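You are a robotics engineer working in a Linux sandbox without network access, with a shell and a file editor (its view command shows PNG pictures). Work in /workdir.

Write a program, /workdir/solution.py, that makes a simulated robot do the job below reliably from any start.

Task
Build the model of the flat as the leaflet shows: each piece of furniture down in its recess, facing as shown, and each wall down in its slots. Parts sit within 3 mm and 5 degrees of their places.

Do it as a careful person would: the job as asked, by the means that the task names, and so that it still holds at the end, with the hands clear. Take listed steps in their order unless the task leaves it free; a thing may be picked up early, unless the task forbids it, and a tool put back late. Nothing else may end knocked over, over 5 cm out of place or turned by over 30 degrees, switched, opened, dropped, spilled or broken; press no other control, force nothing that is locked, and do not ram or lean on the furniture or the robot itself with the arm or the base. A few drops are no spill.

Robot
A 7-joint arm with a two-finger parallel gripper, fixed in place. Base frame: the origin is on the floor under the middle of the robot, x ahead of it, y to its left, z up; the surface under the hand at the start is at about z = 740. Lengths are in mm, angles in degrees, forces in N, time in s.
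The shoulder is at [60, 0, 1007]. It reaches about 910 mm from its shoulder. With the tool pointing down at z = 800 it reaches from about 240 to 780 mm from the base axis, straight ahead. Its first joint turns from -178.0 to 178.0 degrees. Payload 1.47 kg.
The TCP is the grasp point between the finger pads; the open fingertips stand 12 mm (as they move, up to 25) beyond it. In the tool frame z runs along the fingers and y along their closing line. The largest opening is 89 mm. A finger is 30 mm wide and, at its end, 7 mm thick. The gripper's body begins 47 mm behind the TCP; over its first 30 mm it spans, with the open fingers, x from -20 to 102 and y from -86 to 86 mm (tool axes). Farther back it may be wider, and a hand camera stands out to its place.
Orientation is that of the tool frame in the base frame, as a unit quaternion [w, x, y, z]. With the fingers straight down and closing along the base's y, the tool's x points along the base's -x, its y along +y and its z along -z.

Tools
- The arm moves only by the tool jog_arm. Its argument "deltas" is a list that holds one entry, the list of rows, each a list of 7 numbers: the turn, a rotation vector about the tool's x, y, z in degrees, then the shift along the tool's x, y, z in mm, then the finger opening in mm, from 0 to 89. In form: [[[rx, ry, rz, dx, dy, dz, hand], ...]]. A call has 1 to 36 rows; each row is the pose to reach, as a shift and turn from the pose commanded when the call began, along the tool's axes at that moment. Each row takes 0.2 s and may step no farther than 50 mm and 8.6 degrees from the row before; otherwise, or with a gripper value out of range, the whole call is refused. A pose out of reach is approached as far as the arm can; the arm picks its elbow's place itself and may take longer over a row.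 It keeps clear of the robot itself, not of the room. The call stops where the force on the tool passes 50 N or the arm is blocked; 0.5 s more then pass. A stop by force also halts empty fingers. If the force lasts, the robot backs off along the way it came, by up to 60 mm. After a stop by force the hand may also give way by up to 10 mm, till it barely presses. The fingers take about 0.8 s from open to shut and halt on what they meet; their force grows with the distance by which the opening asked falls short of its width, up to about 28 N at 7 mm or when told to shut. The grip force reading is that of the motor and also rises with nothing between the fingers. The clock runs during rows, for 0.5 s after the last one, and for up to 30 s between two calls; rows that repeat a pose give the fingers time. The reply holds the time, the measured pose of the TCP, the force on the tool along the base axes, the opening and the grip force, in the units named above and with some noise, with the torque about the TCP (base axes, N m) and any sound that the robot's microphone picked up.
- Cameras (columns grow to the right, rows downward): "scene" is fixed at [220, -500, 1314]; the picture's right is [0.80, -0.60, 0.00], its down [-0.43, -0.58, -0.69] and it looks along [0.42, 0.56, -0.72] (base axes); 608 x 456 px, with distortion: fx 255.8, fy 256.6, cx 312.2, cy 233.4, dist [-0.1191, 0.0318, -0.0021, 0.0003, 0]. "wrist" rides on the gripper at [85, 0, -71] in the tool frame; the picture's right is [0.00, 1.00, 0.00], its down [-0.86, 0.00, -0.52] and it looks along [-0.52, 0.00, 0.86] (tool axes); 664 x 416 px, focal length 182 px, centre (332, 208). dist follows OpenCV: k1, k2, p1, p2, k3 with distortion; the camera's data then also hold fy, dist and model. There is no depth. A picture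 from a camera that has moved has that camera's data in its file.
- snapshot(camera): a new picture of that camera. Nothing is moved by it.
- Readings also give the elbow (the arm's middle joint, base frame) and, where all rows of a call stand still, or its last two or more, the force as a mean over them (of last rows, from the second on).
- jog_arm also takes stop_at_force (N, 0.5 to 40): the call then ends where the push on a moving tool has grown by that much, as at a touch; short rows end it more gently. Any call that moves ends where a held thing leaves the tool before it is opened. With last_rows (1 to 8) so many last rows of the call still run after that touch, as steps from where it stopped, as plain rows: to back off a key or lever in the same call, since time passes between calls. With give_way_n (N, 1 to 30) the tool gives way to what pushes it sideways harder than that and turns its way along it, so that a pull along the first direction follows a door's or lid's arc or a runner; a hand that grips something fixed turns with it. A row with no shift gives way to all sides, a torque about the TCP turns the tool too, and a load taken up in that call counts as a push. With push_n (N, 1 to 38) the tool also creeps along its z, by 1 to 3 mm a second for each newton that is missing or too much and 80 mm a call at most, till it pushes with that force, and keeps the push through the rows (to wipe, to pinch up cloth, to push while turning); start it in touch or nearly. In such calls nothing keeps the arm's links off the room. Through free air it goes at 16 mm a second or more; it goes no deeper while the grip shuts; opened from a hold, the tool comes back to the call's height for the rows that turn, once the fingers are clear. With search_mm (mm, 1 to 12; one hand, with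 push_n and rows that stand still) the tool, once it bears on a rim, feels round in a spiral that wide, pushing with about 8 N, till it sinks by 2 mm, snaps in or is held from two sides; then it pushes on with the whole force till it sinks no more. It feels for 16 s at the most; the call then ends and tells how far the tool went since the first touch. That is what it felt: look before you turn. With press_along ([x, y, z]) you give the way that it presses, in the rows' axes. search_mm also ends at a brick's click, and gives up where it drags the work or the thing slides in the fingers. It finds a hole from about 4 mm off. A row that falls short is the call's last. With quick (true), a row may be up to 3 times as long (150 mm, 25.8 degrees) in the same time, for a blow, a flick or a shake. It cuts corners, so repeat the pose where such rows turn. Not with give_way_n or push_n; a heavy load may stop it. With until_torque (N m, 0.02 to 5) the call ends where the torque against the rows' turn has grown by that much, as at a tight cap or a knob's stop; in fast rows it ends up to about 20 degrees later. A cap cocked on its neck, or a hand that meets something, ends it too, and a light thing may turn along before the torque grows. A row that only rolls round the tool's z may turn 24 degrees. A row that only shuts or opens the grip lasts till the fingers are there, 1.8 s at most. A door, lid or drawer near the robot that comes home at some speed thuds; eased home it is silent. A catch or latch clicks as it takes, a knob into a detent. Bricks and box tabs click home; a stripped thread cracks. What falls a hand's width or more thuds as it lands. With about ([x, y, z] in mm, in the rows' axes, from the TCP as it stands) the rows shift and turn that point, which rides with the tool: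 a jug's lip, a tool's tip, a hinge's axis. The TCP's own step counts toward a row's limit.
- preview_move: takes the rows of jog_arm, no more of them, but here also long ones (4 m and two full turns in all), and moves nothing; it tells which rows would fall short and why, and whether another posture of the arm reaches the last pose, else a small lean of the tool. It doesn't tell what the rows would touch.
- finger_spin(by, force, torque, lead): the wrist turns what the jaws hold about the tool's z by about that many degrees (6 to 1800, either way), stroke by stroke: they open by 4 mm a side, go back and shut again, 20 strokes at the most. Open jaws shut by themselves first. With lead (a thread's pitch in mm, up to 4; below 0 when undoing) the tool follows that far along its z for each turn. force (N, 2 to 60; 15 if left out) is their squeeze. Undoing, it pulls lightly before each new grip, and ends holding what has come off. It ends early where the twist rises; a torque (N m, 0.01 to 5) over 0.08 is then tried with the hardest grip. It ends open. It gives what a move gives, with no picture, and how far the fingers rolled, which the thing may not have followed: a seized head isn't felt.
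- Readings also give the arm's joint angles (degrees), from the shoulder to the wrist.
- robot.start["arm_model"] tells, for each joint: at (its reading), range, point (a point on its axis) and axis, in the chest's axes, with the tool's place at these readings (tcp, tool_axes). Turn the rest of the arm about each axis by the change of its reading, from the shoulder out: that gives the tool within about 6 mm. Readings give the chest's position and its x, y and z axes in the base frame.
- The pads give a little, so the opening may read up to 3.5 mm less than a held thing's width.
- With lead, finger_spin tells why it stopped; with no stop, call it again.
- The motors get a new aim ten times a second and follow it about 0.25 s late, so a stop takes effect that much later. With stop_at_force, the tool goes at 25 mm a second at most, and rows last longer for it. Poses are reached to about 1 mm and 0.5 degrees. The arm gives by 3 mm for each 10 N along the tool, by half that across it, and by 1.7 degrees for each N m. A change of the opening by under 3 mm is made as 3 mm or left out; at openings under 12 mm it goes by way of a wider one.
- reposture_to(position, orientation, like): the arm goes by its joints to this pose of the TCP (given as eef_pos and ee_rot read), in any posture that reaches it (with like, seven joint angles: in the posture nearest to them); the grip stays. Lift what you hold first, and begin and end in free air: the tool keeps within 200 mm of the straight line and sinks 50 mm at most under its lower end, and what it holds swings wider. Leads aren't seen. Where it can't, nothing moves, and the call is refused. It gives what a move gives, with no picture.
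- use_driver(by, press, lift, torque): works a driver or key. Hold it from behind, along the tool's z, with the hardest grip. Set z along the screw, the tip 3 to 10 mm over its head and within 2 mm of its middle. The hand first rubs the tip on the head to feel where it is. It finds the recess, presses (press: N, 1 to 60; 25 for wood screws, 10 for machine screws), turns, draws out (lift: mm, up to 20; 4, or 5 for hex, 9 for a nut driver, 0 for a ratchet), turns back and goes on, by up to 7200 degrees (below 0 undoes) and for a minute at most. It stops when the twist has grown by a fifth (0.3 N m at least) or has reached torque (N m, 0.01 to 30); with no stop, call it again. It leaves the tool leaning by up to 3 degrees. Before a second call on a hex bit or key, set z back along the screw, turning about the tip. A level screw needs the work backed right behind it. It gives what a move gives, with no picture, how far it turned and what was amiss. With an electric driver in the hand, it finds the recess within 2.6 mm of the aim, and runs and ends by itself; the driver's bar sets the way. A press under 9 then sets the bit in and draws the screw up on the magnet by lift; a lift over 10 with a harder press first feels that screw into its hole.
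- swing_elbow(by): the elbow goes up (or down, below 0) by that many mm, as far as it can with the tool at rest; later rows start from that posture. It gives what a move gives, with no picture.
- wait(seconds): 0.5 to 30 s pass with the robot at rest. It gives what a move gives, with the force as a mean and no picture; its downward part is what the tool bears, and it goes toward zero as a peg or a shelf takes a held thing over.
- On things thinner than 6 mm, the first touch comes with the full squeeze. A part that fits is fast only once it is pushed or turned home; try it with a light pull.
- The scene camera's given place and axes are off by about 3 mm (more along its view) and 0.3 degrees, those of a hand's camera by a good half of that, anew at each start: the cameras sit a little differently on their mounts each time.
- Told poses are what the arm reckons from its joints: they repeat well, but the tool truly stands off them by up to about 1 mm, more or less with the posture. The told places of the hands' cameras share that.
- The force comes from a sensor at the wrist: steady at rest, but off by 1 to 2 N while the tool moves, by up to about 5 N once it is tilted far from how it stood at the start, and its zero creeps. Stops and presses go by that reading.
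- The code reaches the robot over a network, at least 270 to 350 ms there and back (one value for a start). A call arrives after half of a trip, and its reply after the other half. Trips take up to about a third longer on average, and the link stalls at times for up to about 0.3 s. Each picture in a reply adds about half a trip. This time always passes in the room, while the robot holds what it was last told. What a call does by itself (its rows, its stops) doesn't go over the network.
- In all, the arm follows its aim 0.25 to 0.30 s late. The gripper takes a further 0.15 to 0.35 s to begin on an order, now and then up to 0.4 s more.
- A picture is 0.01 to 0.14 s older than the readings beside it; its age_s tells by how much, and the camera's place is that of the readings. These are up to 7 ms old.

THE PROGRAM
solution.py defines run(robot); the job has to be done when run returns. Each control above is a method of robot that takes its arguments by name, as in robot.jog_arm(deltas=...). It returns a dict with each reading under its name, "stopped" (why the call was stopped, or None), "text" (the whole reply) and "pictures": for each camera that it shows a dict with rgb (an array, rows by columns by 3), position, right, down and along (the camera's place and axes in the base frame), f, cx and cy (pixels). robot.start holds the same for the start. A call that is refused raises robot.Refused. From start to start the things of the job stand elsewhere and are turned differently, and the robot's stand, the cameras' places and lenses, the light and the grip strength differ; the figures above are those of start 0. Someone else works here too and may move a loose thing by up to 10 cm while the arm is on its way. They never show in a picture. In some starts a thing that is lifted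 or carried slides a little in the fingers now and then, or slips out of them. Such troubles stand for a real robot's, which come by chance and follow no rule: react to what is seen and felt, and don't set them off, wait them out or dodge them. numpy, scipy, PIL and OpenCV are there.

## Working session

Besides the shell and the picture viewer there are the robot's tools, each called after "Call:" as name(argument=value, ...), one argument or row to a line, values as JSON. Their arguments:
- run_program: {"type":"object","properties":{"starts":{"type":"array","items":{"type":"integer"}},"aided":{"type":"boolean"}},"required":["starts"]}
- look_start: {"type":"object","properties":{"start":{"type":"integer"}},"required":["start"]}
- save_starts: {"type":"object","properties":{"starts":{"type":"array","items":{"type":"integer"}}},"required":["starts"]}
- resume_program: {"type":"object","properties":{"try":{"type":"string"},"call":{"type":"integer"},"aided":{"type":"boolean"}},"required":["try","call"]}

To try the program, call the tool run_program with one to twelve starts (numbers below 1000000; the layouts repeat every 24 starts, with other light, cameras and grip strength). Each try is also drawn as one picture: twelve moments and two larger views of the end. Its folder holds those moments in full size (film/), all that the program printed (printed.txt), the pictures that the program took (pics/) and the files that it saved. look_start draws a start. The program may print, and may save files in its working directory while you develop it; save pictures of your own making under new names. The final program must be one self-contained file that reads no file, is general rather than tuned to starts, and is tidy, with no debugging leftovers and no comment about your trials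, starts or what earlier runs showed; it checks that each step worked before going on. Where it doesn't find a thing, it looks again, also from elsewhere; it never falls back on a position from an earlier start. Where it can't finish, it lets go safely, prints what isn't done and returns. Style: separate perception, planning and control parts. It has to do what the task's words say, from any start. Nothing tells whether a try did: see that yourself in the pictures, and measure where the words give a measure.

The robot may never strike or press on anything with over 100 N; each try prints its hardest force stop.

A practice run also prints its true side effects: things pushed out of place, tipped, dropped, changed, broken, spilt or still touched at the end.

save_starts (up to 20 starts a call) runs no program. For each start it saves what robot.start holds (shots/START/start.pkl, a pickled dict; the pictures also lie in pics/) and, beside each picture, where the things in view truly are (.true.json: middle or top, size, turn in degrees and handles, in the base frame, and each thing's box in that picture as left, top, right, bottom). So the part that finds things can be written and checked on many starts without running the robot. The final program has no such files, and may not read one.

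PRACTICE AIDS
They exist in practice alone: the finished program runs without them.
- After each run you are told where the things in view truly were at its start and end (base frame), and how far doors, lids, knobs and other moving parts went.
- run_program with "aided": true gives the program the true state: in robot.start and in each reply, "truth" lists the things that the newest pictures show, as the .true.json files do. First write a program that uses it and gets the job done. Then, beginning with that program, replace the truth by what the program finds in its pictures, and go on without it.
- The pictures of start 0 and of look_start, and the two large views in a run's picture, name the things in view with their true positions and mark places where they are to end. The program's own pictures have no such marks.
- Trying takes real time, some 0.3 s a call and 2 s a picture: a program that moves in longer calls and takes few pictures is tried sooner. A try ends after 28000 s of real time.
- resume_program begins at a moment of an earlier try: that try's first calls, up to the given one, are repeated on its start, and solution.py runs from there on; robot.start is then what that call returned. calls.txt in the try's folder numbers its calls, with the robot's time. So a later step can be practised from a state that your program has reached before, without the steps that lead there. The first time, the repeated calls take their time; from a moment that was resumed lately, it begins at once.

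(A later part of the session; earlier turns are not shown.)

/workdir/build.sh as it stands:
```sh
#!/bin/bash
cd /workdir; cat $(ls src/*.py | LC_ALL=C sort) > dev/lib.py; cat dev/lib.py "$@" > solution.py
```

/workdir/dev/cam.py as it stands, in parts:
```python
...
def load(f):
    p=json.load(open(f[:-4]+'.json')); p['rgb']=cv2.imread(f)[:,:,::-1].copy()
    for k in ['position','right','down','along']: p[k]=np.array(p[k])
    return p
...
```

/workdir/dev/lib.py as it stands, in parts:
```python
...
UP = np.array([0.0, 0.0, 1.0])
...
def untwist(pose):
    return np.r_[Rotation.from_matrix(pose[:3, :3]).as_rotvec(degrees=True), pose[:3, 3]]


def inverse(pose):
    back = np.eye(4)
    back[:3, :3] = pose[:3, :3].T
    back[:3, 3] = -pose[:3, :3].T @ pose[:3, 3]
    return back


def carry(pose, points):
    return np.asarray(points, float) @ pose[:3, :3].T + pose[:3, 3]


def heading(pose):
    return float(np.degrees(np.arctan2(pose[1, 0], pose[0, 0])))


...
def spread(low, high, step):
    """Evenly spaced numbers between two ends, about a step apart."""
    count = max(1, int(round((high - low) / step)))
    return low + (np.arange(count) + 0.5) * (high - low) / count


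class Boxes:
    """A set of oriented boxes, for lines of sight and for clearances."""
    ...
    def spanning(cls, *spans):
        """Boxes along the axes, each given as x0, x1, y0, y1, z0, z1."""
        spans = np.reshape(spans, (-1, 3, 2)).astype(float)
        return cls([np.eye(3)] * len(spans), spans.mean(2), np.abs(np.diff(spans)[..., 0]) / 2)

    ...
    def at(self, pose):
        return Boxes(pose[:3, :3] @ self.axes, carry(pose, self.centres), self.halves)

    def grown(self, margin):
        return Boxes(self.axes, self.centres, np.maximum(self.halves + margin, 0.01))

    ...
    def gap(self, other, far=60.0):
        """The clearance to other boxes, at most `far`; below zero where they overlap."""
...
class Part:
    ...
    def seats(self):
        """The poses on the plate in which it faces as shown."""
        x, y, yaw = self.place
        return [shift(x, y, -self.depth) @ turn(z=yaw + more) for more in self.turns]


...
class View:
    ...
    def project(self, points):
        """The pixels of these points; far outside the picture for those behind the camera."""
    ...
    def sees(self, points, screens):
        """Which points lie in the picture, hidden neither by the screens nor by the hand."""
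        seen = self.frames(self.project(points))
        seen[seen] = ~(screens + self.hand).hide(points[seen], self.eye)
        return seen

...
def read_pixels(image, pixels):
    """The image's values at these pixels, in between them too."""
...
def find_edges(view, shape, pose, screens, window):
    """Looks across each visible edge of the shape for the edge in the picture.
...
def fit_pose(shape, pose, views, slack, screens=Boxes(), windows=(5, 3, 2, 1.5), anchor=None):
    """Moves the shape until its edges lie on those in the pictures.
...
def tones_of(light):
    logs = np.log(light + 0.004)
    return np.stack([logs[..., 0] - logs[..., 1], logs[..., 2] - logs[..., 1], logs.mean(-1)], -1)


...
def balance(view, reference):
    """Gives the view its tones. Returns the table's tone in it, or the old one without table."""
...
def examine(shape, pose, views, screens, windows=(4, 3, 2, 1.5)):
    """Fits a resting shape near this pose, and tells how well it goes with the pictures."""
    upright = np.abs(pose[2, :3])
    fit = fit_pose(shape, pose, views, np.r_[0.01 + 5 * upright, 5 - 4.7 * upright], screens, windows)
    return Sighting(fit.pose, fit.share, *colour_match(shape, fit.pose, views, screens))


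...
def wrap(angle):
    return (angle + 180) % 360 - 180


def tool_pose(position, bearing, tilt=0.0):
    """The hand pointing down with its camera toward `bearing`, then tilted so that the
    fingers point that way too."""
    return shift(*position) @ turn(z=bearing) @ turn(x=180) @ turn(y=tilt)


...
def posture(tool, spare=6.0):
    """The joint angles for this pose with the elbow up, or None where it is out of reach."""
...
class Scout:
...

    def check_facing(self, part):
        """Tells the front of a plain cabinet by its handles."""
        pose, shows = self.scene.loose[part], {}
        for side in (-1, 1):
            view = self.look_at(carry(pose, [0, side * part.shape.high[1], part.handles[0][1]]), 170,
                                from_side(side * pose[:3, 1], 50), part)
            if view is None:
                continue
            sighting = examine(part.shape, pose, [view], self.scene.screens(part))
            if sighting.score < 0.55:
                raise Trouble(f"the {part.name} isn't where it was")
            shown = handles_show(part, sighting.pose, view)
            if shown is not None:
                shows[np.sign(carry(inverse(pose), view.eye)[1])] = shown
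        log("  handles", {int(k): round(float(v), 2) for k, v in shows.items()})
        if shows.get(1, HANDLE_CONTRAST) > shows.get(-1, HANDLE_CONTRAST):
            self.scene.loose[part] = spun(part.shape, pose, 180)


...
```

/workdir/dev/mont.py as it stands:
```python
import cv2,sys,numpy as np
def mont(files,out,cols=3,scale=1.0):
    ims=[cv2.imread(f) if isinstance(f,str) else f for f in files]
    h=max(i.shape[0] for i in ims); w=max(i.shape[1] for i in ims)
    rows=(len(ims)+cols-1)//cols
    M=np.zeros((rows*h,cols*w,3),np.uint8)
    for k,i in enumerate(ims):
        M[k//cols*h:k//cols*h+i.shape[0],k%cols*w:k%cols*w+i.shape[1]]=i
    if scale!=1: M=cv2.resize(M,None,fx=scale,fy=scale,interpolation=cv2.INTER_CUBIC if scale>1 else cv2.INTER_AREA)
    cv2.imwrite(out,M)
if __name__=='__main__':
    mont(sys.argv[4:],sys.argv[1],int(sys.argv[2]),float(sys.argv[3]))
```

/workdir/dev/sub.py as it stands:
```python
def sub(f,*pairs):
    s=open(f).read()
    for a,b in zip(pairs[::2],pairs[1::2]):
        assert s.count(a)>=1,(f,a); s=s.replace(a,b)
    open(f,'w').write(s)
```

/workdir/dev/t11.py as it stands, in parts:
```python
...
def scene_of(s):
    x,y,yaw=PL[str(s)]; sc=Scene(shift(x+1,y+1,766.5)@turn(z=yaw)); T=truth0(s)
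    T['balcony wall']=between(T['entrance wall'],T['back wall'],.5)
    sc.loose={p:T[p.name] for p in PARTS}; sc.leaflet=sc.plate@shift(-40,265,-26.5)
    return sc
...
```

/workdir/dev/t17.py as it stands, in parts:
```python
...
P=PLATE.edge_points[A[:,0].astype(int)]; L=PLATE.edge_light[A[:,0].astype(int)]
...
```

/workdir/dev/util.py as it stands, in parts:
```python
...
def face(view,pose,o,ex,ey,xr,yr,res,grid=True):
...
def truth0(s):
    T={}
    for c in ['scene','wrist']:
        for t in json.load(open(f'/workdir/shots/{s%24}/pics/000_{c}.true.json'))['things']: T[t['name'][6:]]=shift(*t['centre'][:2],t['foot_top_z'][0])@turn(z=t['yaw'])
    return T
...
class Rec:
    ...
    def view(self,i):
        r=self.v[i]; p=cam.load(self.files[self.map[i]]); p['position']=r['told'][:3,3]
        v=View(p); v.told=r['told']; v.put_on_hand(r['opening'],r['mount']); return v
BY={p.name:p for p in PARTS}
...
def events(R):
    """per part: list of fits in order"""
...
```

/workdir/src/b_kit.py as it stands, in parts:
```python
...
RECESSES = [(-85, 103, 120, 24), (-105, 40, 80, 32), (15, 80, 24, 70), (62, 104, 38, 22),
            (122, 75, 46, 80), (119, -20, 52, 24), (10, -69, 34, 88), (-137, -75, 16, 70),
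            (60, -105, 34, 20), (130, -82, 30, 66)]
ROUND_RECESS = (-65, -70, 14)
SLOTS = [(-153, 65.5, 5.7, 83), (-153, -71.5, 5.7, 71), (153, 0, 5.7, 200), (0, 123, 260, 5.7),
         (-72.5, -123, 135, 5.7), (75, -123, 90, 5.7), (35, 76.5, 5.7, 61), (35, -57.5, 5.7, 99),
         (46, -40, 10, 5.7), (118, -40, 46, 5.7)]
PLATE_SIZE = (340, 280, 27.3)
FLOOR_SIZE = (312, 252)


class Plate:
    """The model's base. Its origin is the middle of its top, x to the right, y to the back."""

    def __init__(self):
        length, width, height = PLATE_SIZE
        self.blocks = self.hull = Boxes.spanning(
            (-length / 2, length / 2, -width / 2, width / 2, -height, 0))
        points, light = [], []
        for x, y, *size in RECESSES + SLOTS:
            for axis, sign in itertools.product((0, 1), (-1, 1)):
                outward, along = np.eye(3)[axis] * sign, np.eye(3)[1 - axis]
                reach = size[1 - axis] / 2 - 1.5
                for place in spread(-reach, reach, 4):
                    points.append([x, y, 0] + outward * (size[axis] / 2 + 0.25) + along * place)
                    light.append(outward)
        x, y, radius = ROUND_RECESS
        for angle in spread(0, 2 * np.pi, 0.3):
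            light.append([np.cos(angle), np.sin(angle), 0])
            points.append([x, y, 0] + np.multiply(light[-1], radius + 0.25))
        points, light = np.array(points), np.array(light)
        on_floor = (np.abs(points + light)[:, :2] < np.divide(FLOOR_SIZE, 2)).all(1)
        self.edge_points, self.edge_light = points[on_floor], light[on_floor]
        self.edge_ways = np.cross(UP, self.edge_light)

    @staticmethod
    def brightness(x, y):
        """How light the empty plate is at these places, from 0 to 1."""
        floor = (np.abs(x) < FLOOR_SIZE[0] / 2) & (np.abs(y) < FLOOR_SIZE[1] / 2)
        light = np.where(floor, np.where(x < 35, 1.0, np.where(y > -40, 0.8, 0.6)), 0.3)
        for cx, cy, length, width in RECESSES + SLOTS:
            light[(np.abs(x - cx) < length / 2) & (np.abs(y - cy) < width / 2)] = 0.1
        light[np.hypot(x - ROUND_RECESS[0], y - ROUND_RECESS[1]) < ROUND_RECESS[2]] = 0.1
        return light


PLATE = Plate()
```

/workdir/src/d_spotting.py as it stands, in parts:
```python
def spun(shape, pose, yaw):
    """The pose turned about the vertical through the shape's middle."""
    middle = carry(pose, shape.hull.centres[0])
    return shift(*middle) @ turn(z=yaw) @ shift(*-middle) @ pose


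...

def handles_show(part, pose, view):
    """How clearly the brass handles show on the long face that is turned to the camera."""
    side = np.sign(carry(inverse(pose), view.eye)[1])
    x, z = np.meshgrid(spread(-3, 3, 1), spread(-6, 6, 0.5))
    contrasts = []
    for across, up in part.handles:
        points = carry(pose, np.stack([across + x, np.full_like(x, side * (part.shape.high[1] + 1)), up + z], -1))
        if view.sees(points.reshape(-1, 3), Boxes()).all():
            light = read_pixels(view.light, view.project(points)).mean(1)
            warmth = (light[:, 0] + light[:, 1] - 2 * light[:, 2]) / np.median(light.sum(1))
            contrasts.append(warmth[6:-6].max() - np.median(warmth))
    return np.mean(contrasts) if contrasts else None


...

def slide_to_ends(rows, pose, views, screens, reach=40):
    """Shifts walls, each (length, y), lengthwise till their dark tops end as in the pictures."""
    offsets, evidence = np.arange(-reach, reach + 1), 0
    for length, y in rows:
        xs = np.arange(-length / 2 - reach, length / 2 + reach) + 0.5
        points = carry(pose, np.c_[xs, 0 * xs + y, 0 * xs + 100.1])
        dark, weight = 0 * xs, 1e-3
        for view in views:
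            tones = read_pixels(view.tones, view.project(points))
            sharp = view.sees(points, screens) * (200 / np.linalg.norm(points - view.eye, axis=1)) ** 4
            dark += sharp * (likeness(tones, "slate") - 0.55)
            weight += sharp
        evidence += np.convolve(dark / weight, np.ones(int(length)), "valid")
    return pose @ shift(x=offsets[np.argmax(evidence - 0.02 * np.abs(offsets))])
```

```bash
cd /workdir; sed 's/  */ /g; s/-0\. /0 /g; s/-0\.\]/0]/g; s/\([ []\)0\. /\10 /g; s/\[ /[/g; s/ \]/]/g' runs/018_start0/log.txt | cut -c1-400 | awk 'NR<=32 || 1' | head -150
```

```text
time: 174.8
eef_pos: [620.7, 85.2, 805.4]
ee_rot: [0.003, -0.706, 0.708, 0.0]
force: [0.0, -0.2, -0.9]
torque: [0.03, 0.02, -0.01]
opening: 24.0
gripper_force: 22.6
joint angles: [8.5, 29.6, 0.1, 104.6, 0.1, 45.5, 98.6]
elbow: [247.9, 28.0, 1235.9]
joints allow a turn about the tool's z of: [110.0, -310.0]
chest position: [0.1, 0.1, 1007.0]
chest axes: [[1.0, 0.0, 0.0], [0.0, 1.0, 0.0], [0.0, 0.0, 1.0]]
time: 176.5
eef_pos: [620.6, 85.2, 805.0]
ee_rot: [0.003, -0.706, 0.708, 0.0]
force: [0.0, -0.2, -1.0]
mean force: [0.08, -0.19, -0.95]
torque: [0.03, 0.01, -0.01]
opening: 24.0
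gripper_force: 23.0
joint angles: [8.5, 29.7, 0.1, 104.6, 0.1, 45.4, 98.6]
elbow: [248.9, 27.9, 1235.7]
joints allow a turn about the tool's z of: [110.0, -310.0]
chest position: [0.1, 0.1, 1007.0]
chest axes: [[1.0, 0.0, 0.0], [0.0, 1.0, 0.0], [0.0, 0.0, 1.0]]
offset 0 0 0 f0 [0.1 -0.1 0.9 -30.01 -19.87 10.21]
 z 8.5 [0 0. 0 0.04 0.14 0.5] F [0.2 0 0.1] T [10. 0 -10.]
 z 9.5 [0 0. 0 -0.16 -0.06 0.2] F [-0.41 -0.3 -1.1] T [0 70. -10.]
 z 10.5 [0 0. 0 -0.16 -0.16 -0.8] F [0.49 -0.11 -2.6] T [-10. -70. 0.]
offset 0 0.5 0 f0 [0.1 -0.3 1.2 -50.01 -19.82 10.3]
 z 8.5 [0 0. 0 -0.06 -0.06 0.7] F [0.1 0.1 -0.1] T [40. -10. -20.]
 z 9.5 [0 0. 0 -0.06 -0.06 -0.1] F [0 0.1 -0.1] T [40. 0 -20.]
 z 10.5 [0 0. 0 -0.06 -0.36 -0.8] F [0.19 0.38 -3.5] T [-19. 160. 19.]
offset 0 -0.5 0 f0 [0.2 -0.1 1.1 -20. -29.86 20.21]
 z 4.5 [-0.08 -0.08 0 -0.38 0.02 0.7] F [-0.1 0.2 -0.9] T [-10. -20. -20.]
 z 8.5 [0 0. 0 -0.26 0.24 0.2] F [-0.3 -0.2 0] T [-50. 50. -10.]
 z 9.5 [0 0. 0 -0.46 0.24 0.1] F [-0.1 0.1 -0.9] T [-10. 0 -20.]
 z 10.5 [0 0. 0 -0.46 0.24 -0.8] F [-0.21 0.49 -3.5] T [-80. 250. -51.]
offset 0 1 0 f0 [0.3 -0.1 1. -30.1 -49.87 10.34]
 z 4.5 [0.08 0.08 0 -0.08 0.02 0.1] F [-0.01 -1.2 -1.09] T [10. 0 -20.]
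 z 5.5 [0.08 0.08 -0.16 0.03 -0.07 0.5] F [-0.11 -1.9 -0.19] T [50. 50. -80.]
 z 6.5 [0.16 0.16 -0.16 -0.37 -0.17 -0.1] F [0.49 -2.61 -0.89] T [70. 39. -90.]
 z 7.5 [-0.08 0.08 -0.16 -0.36 -0.27 0.4] F [-0.5 -1.3 0.31] T [20. 10. -70.]
 z 8.5 [0.16 0.16 -0.16 0.24 -0.16 0.3] F [0.29 -2.71 -0.99] T [50. 69. -101.]
offset 0 -1 0 f0 [0.2 -0.1 1.2 -30.11 -39.91 0.3]
 z 6.5 [-0.16 0 -0.16 -0.17 0.73 -0.3] F [-0.8 2.4 -0.61] T [-70. -30. -80.]
 z 7.5 [-0.08 0.08 0 -0.37 0.93 -0.3] F [0.1 0.8 -0.4] T [-10. -20. -50.]
 z 8.5 [-0.08 0.08 0 -0.16 0.94 0] F [0 0 -0.3] T [-20. 0 0.]
 z 9.5 [-0.08 0.08 0 -0.16 1.04 0.2] F [0.4 -0.11 -1.1] T [-30. -30. -10.]
 z 10.5 [-0.08 -0.08 0 -0.26 1.04 -0.8] F [0.28 0.38 -4.2] T [-111. -110. -109.]
offset 0 1.6 0 f0 [0.3 -0.3 0.9 -60.14 -49.83 0.47]
 z 3.5 [-0.16 0 0. -0.58 0.12 0.3] F [0 -0.7 -0.4] T [10. -20. 30.]
 z 4.5 [-0.16 0 0. -0.58 0.12 -0.7] F [0 -0.9 -0.5] T [10. -10. 30.]
 z 5.5 [0 0 -0.16 -0.28 -0.38 -1.2] F [-1.52 -2.11 -2.28] T [70. -20. 10.]
 z 6.5 [0 0.16 -0.16 0.13 -0.77 0.2] F [-0.31 -3.2 -1.09] T [150. 19. -51.]
 z 7.5 [0 0.16 -0.16 0.33 -0.77 0.1] F [-0.21 -3.1 -1.29] T [100. 30. -41.]
 z 8.5 [0 0.16 -0.16 0.34 -0.86 0.2] F [-0.42 -3.21 -1.48] T [110. 30. -41.]
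offset 0 -1.6 0 f0 [0.3 -0.3 0.7 -50.11 -39.86 0.38]
 z 4.5 [-0.16 0 -0.16 -0.09 -0.18 -0.69] F [0.19 -0.01 -3.2] T [20. 100. 19.]
 z 5.5 [-0.16 0 -0.16 -0.09 -0.38 -1.59] F [-0.02 0.38 -5.2] T [20. -80. -50.]
 z 6.5 [0.08 0.08 0 -0.39 -0.28 -2.39] F [0.98 0.57 -5.91] T [49. -310. -39.]
 z 7.5 [0.08 -0.08 0 -0.69 -0.28 -3.29] F [0.68 0.27 -5.7] T [59. -310. -29.]
 z 8.5 [0.08 0.08 -0.16 -0.69 -0.38 -4.19] F [-0.63 1.47 -7.8] T [11. 260. 99.]
offset 0 3 0 f0 [0.4 -0.5 0.9 -100.14 -49.72 0.64]
 z 5.5 [-0.24 0.08 -0.16 -0.37 -0.08 -1.31] F [0.29 -0.21 -3.] T [0 -160. 21.]
 z 6.5 [-0.24 0.08 -0.16 -0.37 -0.48 -2.21] F [0.28 0.28 -4.7] T [-60. -40. -10.]
 z 7.5 [-0.08 0.08 -0.16 -0.37 -0.28 -3.21] F [0.37 -0.82 -5.5] T [-20. -100. 11.]
 z 8.5 [-0.16 0 -0.16 -0.47 -0.48 -4.21] F [1.07 0.86 -7.71] T [-100. -10. -20.]
offset 1 0 0 f0 [0.2 -0.4 0.8 -70.06 -19.8 0.38]
 z 4.5 [-0.16 0 -0.16 -0.58 -0.08 -0.2] F [0.09 -0.11 -2.1] T [40. -120. 10.]
 z 5.5 [-0.16 0 -0.16 -0.48 0.02 -1.2] F [-0.31 -0.61 -2.6] T [60. -50. 10.]
 z 6.5 [-0.08 -0.08 -0.16 -0.48 -0.58 -2.1] F [0.88 -0.12 -4.2] T [60. -200. 21.]
 z 7.5 [0.08 -0.08 -0.16 -0.38 -0.48 -3.] F [0.18 -0.32 -5.4] T [89. -260. -9.]
 z 8.5 [0.08 0.08 -0.16 -0.38 -0.48 -4.] F [-0.53 1.77 -7.81] T [39. -171. -109.]
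offset -1 0 0 f0 [0.3 -0.4 0.7 -70.11 -39.8 0.47]
 z 5.5 [-0.24 -0.08 -0.32 -0.78 0.43 -0.39] F [-0.11 1.09 -2.4] T [-20. -20. -20.]
 z 6.5 [-0.24 -0.08 -0.32 -0.68 0.53 -1.2] F [0.49 0.99 -2.91] T [-1. -160. -79.]
 z 7.5 [-0.24 -0.08 -0.32 -0.58 0.63 -2.1] F [0.48 1.88 -5.01] T [-20. 80. 60.]
 z 8.5 [-0.24 -0.08 -0.16 -0.47 0.73 -3.] F [0.88 2.87 -6.62] T [-81. -230. -89.]
offset 1.6 0 0 f0 [0.4 -0.4 0.7 -80.22 -49.86 -19.45]
 z 4.5 [-0.16 0.16 -0.16 -0.48 -0.08 0] F [-0.11 -0.5 -1.2] T [10. -20. 40.]
 z 5.5 [-0.16 0 -0.16 -0.48 -0.18 -1.] F [0.29 -0.61 -2.6] T [10. -100. 50.]
 z 6.5 [-0.16 0 0. -0.38 -0.38 -1.9] F [0.18 0.08 -4.8] T [-11. -230. 1.]
 z 7.5 [-0.08 0.08 -0.16 -0.48 -0.28 -2.9] F [0.67 0.67 -6.51] T [-69. 90. 70.]
 z 8.5 [-0.24 0.08 -0.16 -0.48 -0.48 -3.9] F [0.57 2.26 -8.41] T [-71. -200. -99.]
offset -1.6 0 0 f0 [0.5 -0.6 0.8 -100.17 -59.72 0.68]
 z 5.5 [-0.24 -0.08 -0.16 0.12 0.53 -0.2] F [-0.4 0.4 -1.1] T [-20. -10. -20.]
 z 6.5 [-0.24 -0.08 -0.32 0.13 0.73 -0.9] F [-0.11 1.19 -2.8] T [-21. -100. -59.]
 z 7.5 [-0.32 0 -0.32 0.13 0.73 -1.9] F [0.99 3.37 -5.62] T [-70. 20. -30.]
 z 8.5 [-0.24 -0.08 -0.16 0.13 0.73 -2.8] F [0.18 3.07 -6.81] T [-80. 30. 10.]
offset 3 0 0 f0 [0.3 -0.5 1. -80.07 -39.73 10.51]
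 z 5.5 [-0.24 0.24 -0.16 0.02 0.21 -0.51] F [-0.11 0.49 -2.4] T [-10. -20. -20.]
 z 6.5 [-0.24 0.24 -0.16 0.02 0.31 -1.51] F [0.18 1.88 -5.31] T [-31. -170. -79.]
 z 7.5 [-0.24 0.24 -0.16 0.02 0.41 -2.41] F [0.08 1.78 -5.51] T [-60. 30. -30.]
 z 8.5 [-0.24 0.24 -0.16 -0.08 0.41 -3.41] F [-0.02 2.47 -7.11] T [-110. 140. -10.]
offset 0 0 1 f0 [0.6 -0.5 0.9 -90.25 -89.74 0.76]
 z 5.5 [-0.08 0.08 -0.19 0.12 -0.18 -0.5] F [0.09 -0.31 -2.5] T [10. -90. 10.]
 z 6.5 [-0.08 0.08 -0.19 0.02 -0.18 -1.5] F [-0.92 -0.61 -3.29] T [20. 40. -10.]
 z 7.5 [-0.08 0.08 -0.19 0.02 -0.28 -2.5] F [0.08 0.28 -4.8] T [-1. -190. -39.]
 z 8.5 [0 0.16 -0.03 -0.09 -0.38 -3.5] F [0.37 0.47 -6.6] T [20. 140. 19.]
offset 0 0 -1 f0 [0.5 -0.6 1. -90.11 -69.66 20.68]
 z 5.5 [-0.17 0.32 0.03 -0.58 0.31 -0.3] F [-0.61 0.59 -3.] T [10. 150. -1.]
 z 6.5 [-0.17 0.32 -0.05 -0.48 0.32 -1.3] F [-0.61 0.09 -3.2] T [10. 150. -21.]
 z 7.5 [-0.17 0.48 0.03 -0.58 0.21 -2.2] F [-0.82 1.08 -5.1] T [11. 230. 19.]
 z 8.5 [-0.17 0.48 0.03 -0.58 0.11 -3.3] F [-0.62 2.17 -7.21] T [-9. 230. 39.]
offset 0 0 0 f0 [0.6 -0.5 1. -90.15 -69.7 10.68]
 z 5.5 [-0.24 0.08 -0.08 0.32 0.22 -0.2] F [-0.2 -0.4 -0.6] T [-40. 20. 0.]
 z 6.5 [-0.32 0 -0.16 -0.27 1.13 0.5] F [-0.4 1. -0.3] T [-90. -30. -89.]
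 z 7.5 [-0.41 0.08 -0.32 -0.17 0.83 -0.5] F [0.2 3.49 -1.62] T [-151. -71. -219.]
 z 8.5 [-0.24 0.08 -0.16 -0.06 1.23 -0.5] F [0 1.3 -1.01] T [-61. -40. -100.]
 z 9.5 [-0.41 0.08 -0.32 -0.36 0.74 0.1] F [0.1 2.9 -0.81] T [-81. -30. -170.]
```

```bash
cd /workdir; cat dev/t17.py; python3 - <<'EOF'
import sys; sys.path.insert(0,'dev')
from sub import sub
s=open('src/b_kit.py').read()
a=s.index('class Plate:'); b=s.index('    @staticmethod\n    def brightness')
new='''class Plate:
    """The model's base. Its origin is the middle of its top, x to the right, y to the back."""

    def __init__(self):
        length, width, height = PLATE_SIZE
        self.blocks = self.hull = Boxes.spanning(
            (-length / 2, length / 2, -width / 2, width / 2, -height, 0))
        holes = np.concatenate([self._outline(*hole, PLAY) for hole in RECESSES + SLOTS] + [self._circle()])
        holes = holes[(np.abs(holes[:, 0] + holes[:, 1])[:, :2] < np.divide(FLOOR_SIZE, 2)).all(1)]
        floor, rim = self._outline(0, 0, *FLOOR_SIZE, PLAY), self._outline(0, 0, length, width, 0)
        floor = floor[self.brightness(*(floor[:, 0] - 3 * floor[:, 1]).T[:2]) > 0.5]
        self.edge_points, outward = np.concatenate([holes, floor, rim]).transpose(1, 0, 2)
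        self.edge_ways = np.cross(UP, outward)
        self.edge_light = outward * np.repeat([1, -1, 0], [len(holes), len(floor), len(rim)])[:, None]

    @staticmethod
    def _outline(x, y, length, width, more):
        """Points on a rectangle, each with the way out of it."""
        samples = []
        for axis, sign in itertools.product((0, 1), (-1, 1)):
            outward, along = np.eye(3)[axis] * sign, np.eye(3)[1 - axis]
            across, reach = (length, width)[axis] / 2 + more, (width, length)[axis] / 2 - 1.5
            samples += [([x, y, 0] + outward * across + along * place, outward) for place in spread(-reach, reach, 4)]
        return np.array(samples)

    @staticmethod
    def _circle():
        x, y, radius = ROUND_RECESS
        angles = spread(0, 2 * np.pi, 0.3)
        outward = np.c_[np.cos(angles), np.sin(angles), 0 * angles]
        return np.stack([[x, y, 0] + outward * (radius + PLAY), outward], 1)

'''
open('src/b_kit.py','w').write(s[:a]+new+s[b:])
sub('src/b_kit.py','FLOOR_SIZE = (312, 252)\n','FLOOR_SIZE = (312, 252)\nPLAY = 0.4\n')
EOF
./build.sh
cat > dev/t19.py <<'EOF'
from util import *
import collections
for run in ['017_start0','017_start1','017_start2','017_start3']:
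    R=Rec(run); E=events(R); seated={}; G=collections.defaultdict(list)
    for e in E:
        part=BY[e['name']]
        if part.is_wall and len(seated)>11: break
        for f in e['plate'][:2]:
            v=R.view(f['views'][0]); P=f['pose']
            scr=Boxes(*f['screens']).grown(1.5)+sum((p.shape.hull.grown(1.5).at(P@s) for p,s in seated.items()),Boxes())
            ft=fit_pose(PLATE,P,[v],[.4,.4,1,3,3,1],scr,(4,3,2,1.5))
            pts,n,px,w=find_edges(v,PLATE,ft.pose,scr,1.5)
            idx=[np.nonzero((PLATE.edge_points==p).all(1))[0][0] for p in pts]
            out=np.cross(PLATE.edge_ways[idx],UP)
            a=v.project(carry(ft.pose,pts)); b=v.project(carry(ft.pose,pts+0.1*out))
            k=((b-a)*n).sum(1)/0.1; r=((px-a)*n).sum(1)/k
            eye=carry(inverse(ft.pose),v.eye); facing=np.sign(((eye-pts)*out).sum(1))
            lt=(PLATE.edge_light[idx]*out).sum(1)
            for rr,ww,kk,l,fc,p,o in zip(r,w,k,lt,facing,pts,out):
                if ww>.4 and abs(kk)>.8: G[(int(round(l)),int(fc), 'x' if abs(o[0])>.9 else 'y')].append(rr)
            if run[-1]=='0': print(e['name'][:12],untwist(inverse(P)@ft.pose),ft.count,round(ft.share,2))
        seated[part]=part.seats()[0]
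    print(run,{k:(len(x),round(float(np.median(x)),2),round(float(np.std(x)),2)) for k,x in sorted(G.items())})
EOF
python3 dev/t19.py
```

```text
from util import *
rows=[]
for run in ['017_start0','017_start1','017_start2','017_start3']:
    R=Rec(run); print(run,R.v[0]['focal'],R.v[0]['centre'],{k:v for k,v in json.load(open(R.files[3][:-4]+'.json')).items() if k not in('position','right','down','along')})
    seated={}
    for e in events(R)[:9]:
        p=BY[e['name']]
        for h,f in list(zip(e['hold'][1:],e['plate']))[:2]:
            v=R.view(f['views'][0]); scr=Boxes(*f['screens'])+sum((q.shape.hull.grown(1.5).at(f['out']@s) for q,s in seated.items()),Boxes())
            g=fit_pose(PLATE,f['out'],[v],[1,1,1,3,3,3],scr,(3,2,1.5,1.5))
            pts,n,px,w=find_edges(v,PLATE,g.pose,scr,2)
            idx=[np.abs(PLATE.edge_points-q).sum(1).argmin() for q in pts]
            X=carry(g.pose,pts); u=v.project(X); miss=((px-u)*n).sum(1)
            k=((v.project(X+PLATE.edge_light[idx]@g.pose[:3,:3].T*.1)-u)*n).sum(1)/.1
            far=((X-v.eye)*(PLATE.edge_light[idx]@g.pose[:3,:3].T)).sum(1)>0
            rows.append(np.c_[idx,miss*np.sign(k),np.abs(k),w,far,u,miss[:,None]*n])
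            if run[-1]=='2': print(e['name'],untwist(inverse(f['out'])@g.pose),round(f['share'],2),round(g.share,2),g.count)
        seated[p]=p.seats()[0]
A=np.concatenate(rows); A=A[(A[:,3]>.4)&(A[:,2]>.5)]; np.save('dev/res.npy',A)
print('near/far px',np.median(A[A[:,4]==0,1]),np.median(A[A[:,4]==1,1]))
P=PLATE.edge_points[A[:,0].astype(int)]; L=PLATE.edge_light[A[:,0].astype(int)]
for x,y,a,b in RECESSES+SLOTS+[(-65,-70,28,28)]:
    m=(np.abs(P[:,0]-x)<a/2+.5)&(np.abs(P[:,1]-y)<b/2+.5); o=[]
    for d in [(-1,0),(1,0),(0,-1),(0,1)]:
        mm=m&(L[:,:2]@d>.8)
        o.append('/'.join(f"{np.median(A[mm&(A[:,4]==fr),1]/A[mm&(A[:,4]==fr),2]):+.2f}" if (mm&(A[:,4]==fr)).sum()>3 else '  -  ' for fr in (0,1)))
    print(f"{x:6},{y:6}",'  '.join(o))
kitchen coun [-0.14  0.12  0.03  0.3  -0.29  0.2 ] 479 1.0
kitchen coun [-0.13  0.15  0.02  0.41 -0.14  0.46] 369 1.0
kitchen isla [-0.05 -0.06  0.05 -0.14 -0.24  0.16] 337 0.97
kitchen isla [-0.07 -0.06  0.05 -0.52 -0.43  0.27] 296 0.89
tv unit [-0.19  0.    0.02  0.29  0.15 -0.04] 457 0.99
tv unit [-0.19  0.02  0.01  0.18 -0.   -0.08] 368 0.98
coffee table [-0.05  0.12  0.04  0.37 -0.54  0.04] 573 1.0
coffee table [-0.07  0.14  0.05  0.55 -0.27  0.05] 476 1.0
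sofa [-0.15  0.03  0.05  0.11  0.21 -0.04] 418 1.0
sofa [-0.21  0.01 -0.01  0.19  0.16 -0.1 ] 351 1.0
desk [-0.14  0.16  0.03  0.14 -0.21  0.54] 558 0.99
desk [-0.12  0.15  0.02  0.27 -0.19  0.9 ] 469 0.98
washstand [-0.15  0.12 -0.    0.13 -0.2   0.18] 545 0.99
washstand [-0.1   0.13 -0.01  0.21 -0.26  0.18] 523 0.99
bathtub [-0.17  0.05  0.05 -0.07  0.15  0.19] 274 1.0
bathtub [-0.14  0.05  0.02 -0.05  0.29  0.12] 241 1.0
bed [-0.1   0.05 -0.7   0.35  0.79  0.42] 353 0.56
bed [-0.67 -0.42 -0.65  0.05  1.49  1.32] 248 0.59
wardrobe [-0.03 -0.05 -0.69  0.5  -3.03  0.19] 356 0.97
wardrobe [-0.06 -0.02 -0.7   0.46 -2.91  0.08] 301 0.96
larder [-0.04  0.14 -0.71  0.16 -3.13  0.56] 324 0.93
larder [-0.13  0.15 -0.71  0.6  -2.81  0.54] 210 0.93
long inner w [-0.02  0.03 -0.69  0.37 -3.02  0.39] 327 0.98
long inner w [-0.07  0.1  -0.62  0.73 -2.94  0.3 ] 310 0.96
017_start0 {(-1, -1, 'x'): (125, -0.43, 0.26), (-1, -1, 'y'): (95, -0.41, 0.26), (-1, 1, 'x'): (46, -0.55, 0.21), (-1, 1, 'y'): (26, -0.2, 0.04), (0, -1, 'x'): (622, 0.03, 0.12), (0, -1, 'y'): (907, 0.01, 0.15), (0, 1, 'x'): (105, -0.03, 0.19), (0, 1, 'y'): (99, 0.02, 0.1), (1, -1, 'x'): (1335, -0.01, 0.14), (1, -1, 'y'): (707, -0.02, 0.11), (1, 1, 'x'): (1507, -0.01, 0.15), (1, 1, 'y'): (1183, -0.01, 0.22)}
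017_start1 {(-1, -1, 'x'): (42, -0.47, 0.13), (-1, -1, 'y'): (42, -0.14, 0.21), (0, -1, 'x'): (126, -0.0, 0.1), (0, -1, 'y'): (231, -0.04, 0.12), (1, -1, 'x'): (115, -0.01, 0.1), (1, -1, 'y'): (122, -0.05, 0.07), (1, 1, 'x'): (218, -0.02, 0.09), (1, 1, 'y'): (267, -0.08, 0.09)}
017_start2 {(-1, -1, 'x'): (135, -0.4, 0.14), (-1, -1, 'y'): (62, -0.34, 0.29), (-1, 1, 'y'): (14, -0.42, 0.1), (0, -1, 'x'): (605, 0.01, 0.13), (0, -1, 'y'): (754, -0.0, 0.15), (0, 1, 'y'): (95, 0.01, 0.11), (1, -1, 'x'): (1139, -0.01, 0.12), (1, -1, 'y'): (819, -0.02, 0.12), (1, 1, 'x'): (1273, -0.01, 0.14), (1, 1, 'y'): (1126, -0.01, 0.19)}
017_start3 {(-1, -1, 'x'): (155, -0.37, 0.14), (-1, -1, 'y'): (81, -0.27, 0.17), (-1, 1, 'x'): (24, -0.31, 0.22), (0, -1, 'x'): (582, 0.02, 0.19), (0, -1, 'y'): (595, -0.0, 0.14), (0, 1, 'x'): (73, 0.15, 0.48), (0, 1, 'y'): (238, -0.0, 0.17), (1, -1, 'x'): (862, 0.01, 0.13), (1, -1, 'y'): (505, -0.01, 0.17), (1, 1, 'x'): (1117, 0.0, 0.15), (1, 1, 'y'): (1062, -0.01, 0.15)}
```

```bash
cd /workdir; sed -i 's/self._outline(0, 0, \*FLOOR_SIZE, PLAY)/self._outline(0, 0, *FLOOR_SIZE, 0)/' src/b_kit.py; ./build.sh
cat > dev/t20.py <<'EOF'
from util import *
ims=[]
for run in ['017_start0','017_start1','017_start2','017_start3']:
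    R=Rec(run); row=[]
    for f in R.fits:
        if 'check_facing' in f['by'] and f['by'][-2]=='check_facing':
            p=BY[f['name']]; v=R.view(f['views'][0]); po=f['out']
            side=np.sign(carry(inverse(po),v.eye)[1]); L=p.shape.high
            im=face(v,po,[0,side*L[1],0],[-side,0,0],[0,0,1],(-40,40),(-5,92),0.4,False)
            cv2.putText(im,f"{run[-1]} {p.name[:5]} {int(side)}",(2,12),0,.45,(0,0,255)); row.append(im)
    row=row[:6]
    ims+=row+[np.zeros_like(ims[0] if ims else row[0])]*(6-len(row))
mont(ims,'/tmp/faces.png',6)
EOF
python3 dev/t20.py
```

```text
(no output)
```

View /tmp/faces.png

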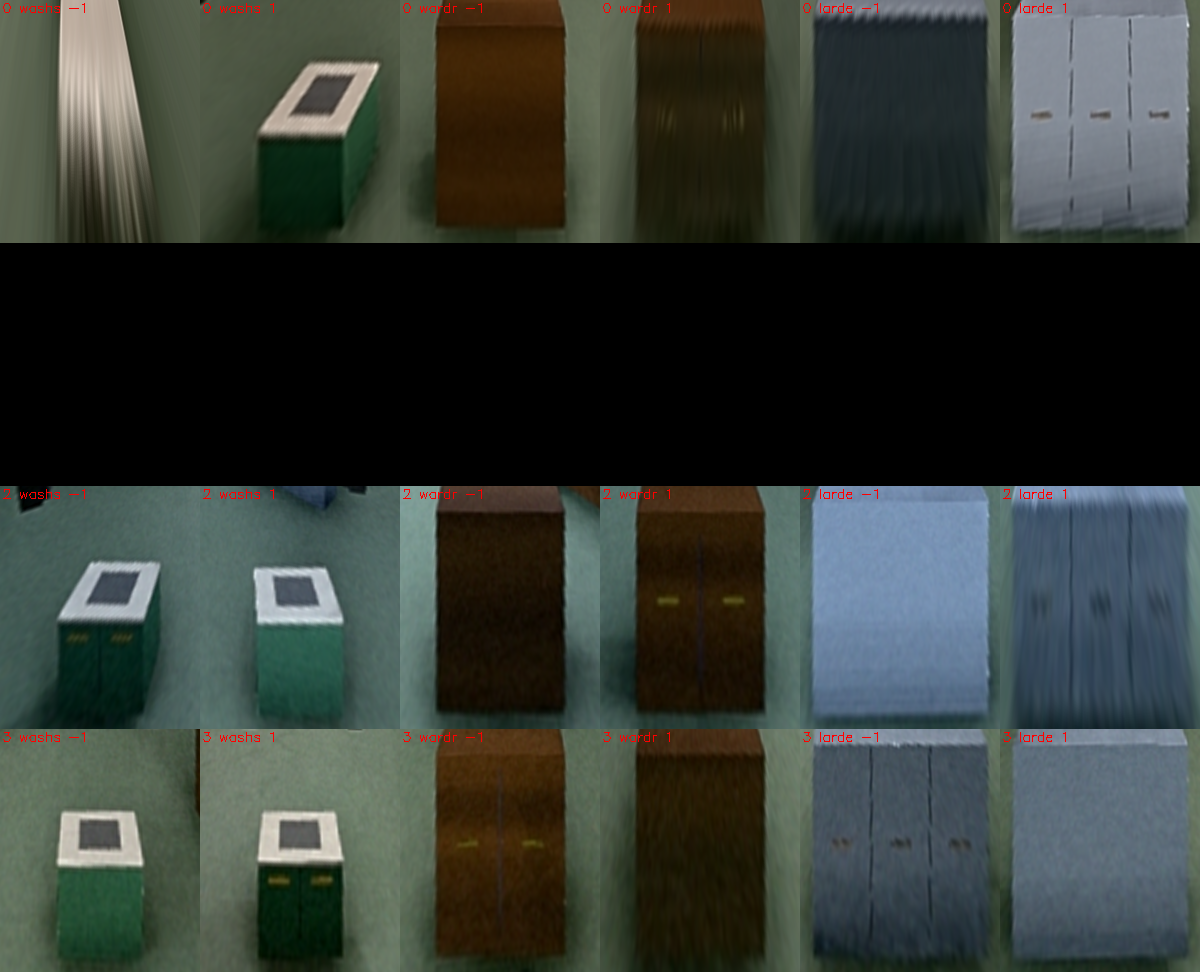

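```bash
cd /workdir; python3 - <<'EOF'
s=open('src/d_spotting.py').read()
a=s.index('def handles_show'); b=s.index('def slide_to_ends')
new='''def handles_show(part, pose, view, screens):
    """How clearly handles stand out from the grain on the long face that is turned to the camera.

    None where that face isn't seen well.
    """
    side = np.sign(carry(inverse(pose), view.eye)[1])
    across, height = np.array(part.handles)[:, 0], part.handles[0][1]
    end, front, _ = part.shape.high
    xs, zs = spread(2 - end, end - 2, 0.7), np.arange(height - 24, height + 4.1, 0.5)
    x, z = np.meshgrid(xs, zs)
    points = carry(pose, np.stack([x, np.full_like(x, side * (front + 0.5)), z], -1))
    pixels = view.project(points)
    (a, b), (c, d) = pixels[-9, 1] - pixels[-9, 0], pixels[-8, 0] - pixels[-9, 0]
    if abs(a * d - b * c) / 0.35 < 0.35 or not view.sees(points[::4, ::4].reshape(-1, 3), screens).all():
        return None
    face, offsets = read_pixels(np.float32(view.rgb), pixels), np.abs(xs[:, None] - across).min(1)
    contrast = ndimage.uniform_filter1d(face[:, offsets < 4].mean(1) - face[:, offsets > 6].mean(1), 5, axis=0)
    plain = zs < height - 8
    size = np.linalg.norm(contrast - np.median(contrast[plain], axis=0), axis=1)
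    return size[zs > height - 4].max() / (1 + size[plain].mean())


'''
open('src/d_spotting.py','w').write(s[:a]+new+s[b:])
EOF
./build.sh
cat > dev/t21.py <<'EOF'
from util import *
for run in ['017_start0','017_start1','017_start2','017_start3']:
    R=Rec(run); T=truth0(int(run[-1]))
    for name in ['washstand','wardrobe','larder']:
        p=BY[name]; out=[]
        fs=[f for f in R.fits if f['name']==name and ('check_facing' in f['by'] or 'sight' in f['by'])]
        if not fs: continue
        po=fs[0]['out']; last=max(f['views'][0] for f in fs)
        if name in T and abs(wrap(heading(po)-heading(T[name])))>90: po=spun(p.shape,po,180)
        scr=Boxes(*fs[0]['screens'])
        for i in range(last):
            v=R.view(i)
            if handles_show(p,po,v,scr) is None: continue
            sg=examine(p.shape,po,[v],scr) if balance(v,np.median(tones_of(v.light).reshape(-1,3),axis=0)) is not None else 0
            h=handles_show(p,sg.pose,v,scr)
            if h is None: continue
            eye=carry(inverse(po),v.eye)
            out.append(f"{'F' if eye[1]<0 else 'b'}{h:.1f}({np.linalg.norm(eye-[0,0,40]):.0f})")
        print(run,name,name in T,' '.join(sorted(out)))
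EOF
python3 dev/t21.py
```

```text
017_start0 washstand True F14.7(336) F18.6(415) F23.8(365) F25.8(305) F31.5(290) b0.5(149) b0.5(211) b1.2(206)
017_start0 wardrobe True F0.4(75) F27.6(190) b0.3(168) b0.5(184) b0.5(533)
017_start0 larder True F19.6(358) F25.4(499) F26.2(411) F30.9(359) F37.9(183) F41.6(340) F5.1(156) b1.0(146) b1.8(182) b2.8(257)
017_start2 washstand True F11.8(167) F16.3(350) F25.7(221) F30.6(158) F35.4(145) b1.2(170) b1.7(215) b1.9(156) b2.4(168) b2.4(429)
017_start2 wardrobe True F1.4(66) F11.6(392) F13.7(352) F22.5(182) b0.6(274) b0.7(181) b0.9(181) b1.0(205) b1.4(365)
017_start2 larder True F0.8(94) b0.6(154) b0.6(180) b0.9(303) b1.1(184) b1.1(373) b1.2(173) b1.2(386) b1.3(226) b1.3(345) b1.6(536) b1.9(388)
017_start3 washstand True F20.8(174) b0.9(173) b0.9(392) b1.1(385) b1.2(81) b1.8(442) b1.9(398) b2.5(423) b3.5(116)
017_start3 wardrobe True F10.2(186) F13.5(226) b1.2(184) b1.5(171)
017_start3 larder True F14.3(185) F8.0(243) b0.7(205) b1.2(472) b1.3(186) b1.3(186) b1.4(235) b2.9(178)
```

```bash
cd /workdir; cat dev/t11.py; python3 - <<'EOF'
import sys; sys.path.insert(0,'dev')
from util import *
for s in range(24):
    T=truth0(s); print(s,len(T),[n for n in BY if n not in T], 'far',[(n,round(float(np.hypot(T[n][0,3]-60,T[n][1,3])))) for n in T if np.hypot(T[n][0,3]-60,T[n][1,3])>720])
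print(json.load(open('/workdir/shots/0/pics/000_scene.true.json'))['things'][0])
EOF
```

```text
from util import *
PL=json.load(open('dev/plates.json'))
def scene_of(s):
    x,y,yaw=PL[str(s)]; sc=Scene(shift(x+1,y+1,766.5)@turn(z=yaw)); T=truth0(s)
    T['balcony wall']=between(T['entrance wall'],T['back wall'],.5)
    sc.loose={p:T[p.name] for p in PARTS}; sc.leaflet=sc.plate@shift(-40,265,-26.5)
    return sc
if __name__=='__main__':
  for s in map(int,sys.argv[1:]):
    sc=scene_of(s); out=[]; t0=time.time()
    for p in PARTS:
        m=plan_install(p,sc); tag=''
        if m is None:
            m=plan_set_aside(p,sc)
            if m is None: out.append(p.name+':NONE'); del sc.loose[p]; continue
            tool=sc.loose[p]@m.grip; tag=f'aside(t{np.degrees(np.arccos(-tool[2,2])):.0f} c{m.cost:.1f})'
            sc.loose[p]=m.goal; m=plan_install(p,sc)
            if m is None: out.append(p.name+tag+':NONE2'); del sc.loose[p]; continue
        tool=sc.loose[p]@m.grip; tilt=np.degrees(np.arccos(np.clip(-tool[2,2],-1,1)))
        if tag or m.cost>3.5 or tilt>1 or s==0: out.append(f"{p.name[-12:]} {tag} c{m.cost:.1f} t{tilt:.0f} w{m.width:.0f}/{m.opening:.0f} @{m.grip[0,3]:.0f},{m.grip[1,3]:.0f},{m.grip[2,3]:.0f}")
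        del sc.loose[p]; sc.seated[p]=inverse(sc.plate)@m.goal
    print(s,round(time.time()-t0),' | '.join(out),flush=True)
0 16 ['balcony wall'] far [('washstand', 794), ('larder', 725), ('wardrobe', 737)]
1 16 ['balcony wall'] far [('washstand', 778), ('entrance wall', 724), ('back wall', 787)]
2 16 ['balcony wall'] far [('coffee table', 762), ('larder', 773)]
3 16 ['balcony wall'] far []
4 16 ['balcony wall'] far [('washstand', 728), ('back wall', 760)]
5 16 ['balcony wall'] far []
6 16 ['balcony wall'] far [('back wall', 734)]
7 16 ['balcony wall'] far [('bathtub', 764), ('washstand', 742), ('kitchen counter', 798), ('wardrobe', 736)]
8 16 ['balcony wall'] far []
9 16 ['balcony wall'] far [('tv unit', 723), ('washstand', 817), ('kitchen counter', 849)]
10 16 ['balcony wall'] far [('kitchen counter', 740)]
11 16 ['balcony wall'] far [('kitchen island', 723)]
12 16 ['balcony wall'] far []
13 16 ['balcony wall'] far [('bed', 777), ('bathtub', 727), ('desk', 729)]
14 16 ['balcony wall'] far [('coffee table', 746), ('washstand', 721)]
15 16 ['balcony wall'] far [('back wall', 745)]
16 16 ['balcony wall'] far [('kitchen counter', 759)]
17 16 ['balcony wall'] far [('bathtub', 845), ('washstand', 723), ('larder', 741)]
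18 16 ['balcony wall'] far [('back wall', 731)]
19 16 ['balcony wall'] far []
20 16 ['balcony wall'] far [('kitchen island', 785)]
21 16 ['balcony wall'] far [('kitchen counter', 752), ('larder', 795)]
22 16 ['balcony wall'] far [('coffee table', 768), ('kitchen counter', 785)]
23 16 ['balcony wall'] far [('desk', 754)]
{'name': 'model sofa', 'centre': [384.0, -235.0, 757.0], 'size': [88.0, 34.0, 34.0], 'yaw': 16.0, 'tilt': 0, 'foot_top_z': [740.0, 774.0], 'box': [284, 282, 317, 321]}
```

```bash
cd /workdir; (time python3 dev/t11.py $(seq 0 2 23) > /tmp/pl_a.txt) 2>&1 | grep real & python3 dev/t11.py $(seq 1 2 23) > /tmp/pl_b.txt; wait; cat /tmp/pl_a.txt /tmp/pl_b.txt | sort -n | cut -c1-600
```

```text
real	0m12.914s
0 1 chen counter  c0.3 t0 w24/42 @-0,0,34 | tchen island  c0.3 t0 w32/50 @-0,0,34 | tv unit  c0.6 t0 w16/34 @0,0,34 | coffee table  c0.6 t0 w28/46 @0,0,34 | sofa  c0.7 t0 w34/52 @0,-0,34 | desk  c0.7 t0 w22/40 @0,0,43 | washstand  c3.6 t20 w20/38 @-9,-0,45 | bathtub  c1.8 t0 w30/48 @-0,0,35 | bed  c0.8 t0 w46/64 @-0,0,32 | wardrobe  c1.6 t10 w24/42 @-4,0,75 | larder  c3.7 t10 w70/88 @-0,-3,59 | g inner wall  c2.0 t0 w6/24 @24,0,105 | t inner wall  c1.5 t0 w6/24 @-24,0,105 | side wall  c0.9 t0 w6/24 @-24,-0,105 | ntrance wall  c1.0 t0 w6/24 @24,0,105 | balcony wall  c1.6 t0 w6/24 @-60,0,105 | b
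1 1 washstand aside(t50 c9.0) c0.3 t0 w20/38 @0,0,34 | balcony wall  c2.9 t10 w6/24 @-84,0,104 | back wall  c4.1 t20 w6/24 @-108,0,93
2 1 coffee table  c2.9 t20 w28/46 @-0,9,38 | larder  c4.6 t20 w70/88 @-0,6,58
3 1 
4 1 washstand  c1.3 t10 w20/38 @4,0,37 | back wall  c2.4 t10 w6/24 @-64,0,94
5 1 tv unit  c3.6 t20 w16/34 @21,0,38
6 1 
7 1 chen counter  c2.5 t20 w24/42 @9,-0,38 | washstand  c3.8 t20 w20/28 @-9,0,38 | bathtub:NONE | wardrobe  c1.3 t10 w24/42 @4,0,62
8 1 
9 1 kitchen counter:NONE | sofa  c3.4 t10 w34/52 @-28,-0,36 | washstand aside(t40 c9.6) c0.3 t0 w20/38 @-0,0,34 | balcony wall  c2.8 t10 w6/24 @76,0,104 | back wall  c2.2 t10 w6/24 @56,-0,94
10 1 kitchen counter:NONE
11 1 tchen island  c1.3 t10 w32/50 @-4,0,36
12 1 sofa  c5.0 t10 w34/42 @-4,0,36
13 1 desk  c1.4 t10 w22/40 @-4,0,37 | bathtub  c1.5 t10 w30/48 @4,-0,36 | bed  c3.9 t20 w46/64 @-0,-4,36
14 1 coffee table  c4.2 t10 w28/46 @-0,-4,36 | washstand  c2.8 t20 w20/38 @-9,0,38
15 1 
16 1 chen counter  c1.7 t10 w24/42 @4,0,37
17 1 washstand  c2.1 t10 w20/38 @-4,0,46 | bathtub aside(t40 c8.7) c0.5 t0 w30/48 @-0,-0,34 | larder  c3.7 t10 w70/88 @-0,3,59
18 1 back wall  c2.4 t10 w6/24 @-64,0,94
19 1 
20 1 tchen island  c4.2 t20 w32/50 @-32,0,38
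21 1 chen counter  c1.8 t10 w24/42 @4,-0,37 | larder  c3.2 t20 w24/42 @-9,0,78 | ntrance wall  c1.8 t10 w6/24 @20,0,104
22 1 chen counter  c2.8 t20 w24/42 @-9,0,38 | coffee table  c2.9 t20 w28/46 @-0,9,38
23 1 desk  c2.4 t20 w22/40 @-9,0,38
```

```bash
cd /workdir; cat > dev/t22.py <<'EOF'
from t11 import *
for s,n in [(7,'bathtub'),(9,'kitchen counter'),(10,'kitchen counter'),(1,'washstand'),(17,'bathtub'),(9,'washstand')]:
    sc=scene_of(s); p=BY[n]; po=sc.loose[p]; az=np.degrees(np.arctan2(po[1,3],po[0,3]-60))
    print(s,n,po[:2,3],'az',round(az),'rel',round(wrap(heading(po)-az)),[(q.name,round(p.shape.hull.at(po).gap(q.shape.hull.at(o),99))) for q,o in sc.loose.items() if q is not p and p.shape.hull.at(po).gap(q.shape.hull.at(o),99)<70])
for t in range(0,91,10):
    r=600
    while posture(tool_pose((60+r,0,775),0,t)) is not None: r+=2
    print(t,r,end='; ')
EOF
python3 dev/t22.py
```

```text
7 bathtub [824. -20.] az -1 rel 84 [('desk', 37), ('wardrobe', 37)]
9 kitchen counter [ 806. -405.] az -28 rel 57 [('washstand', 60), ('larder', 67)]
10 kitchen counter [ 731. -313.] az -25 rel -90 [('washstand', 47)]
1 washstand [699. 443.] az 35 rel 164 []
17 bathtub [891. 155.] az 11 rel -108 []
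9 washstand [ 819. -303.] az -22 rel -127 [('kitchen counter', 60)]
0 720; 10 762; 20 800; 30 648; 40 600; 50 600; 60 600; 70 600; 80 600; 90 600; 
```

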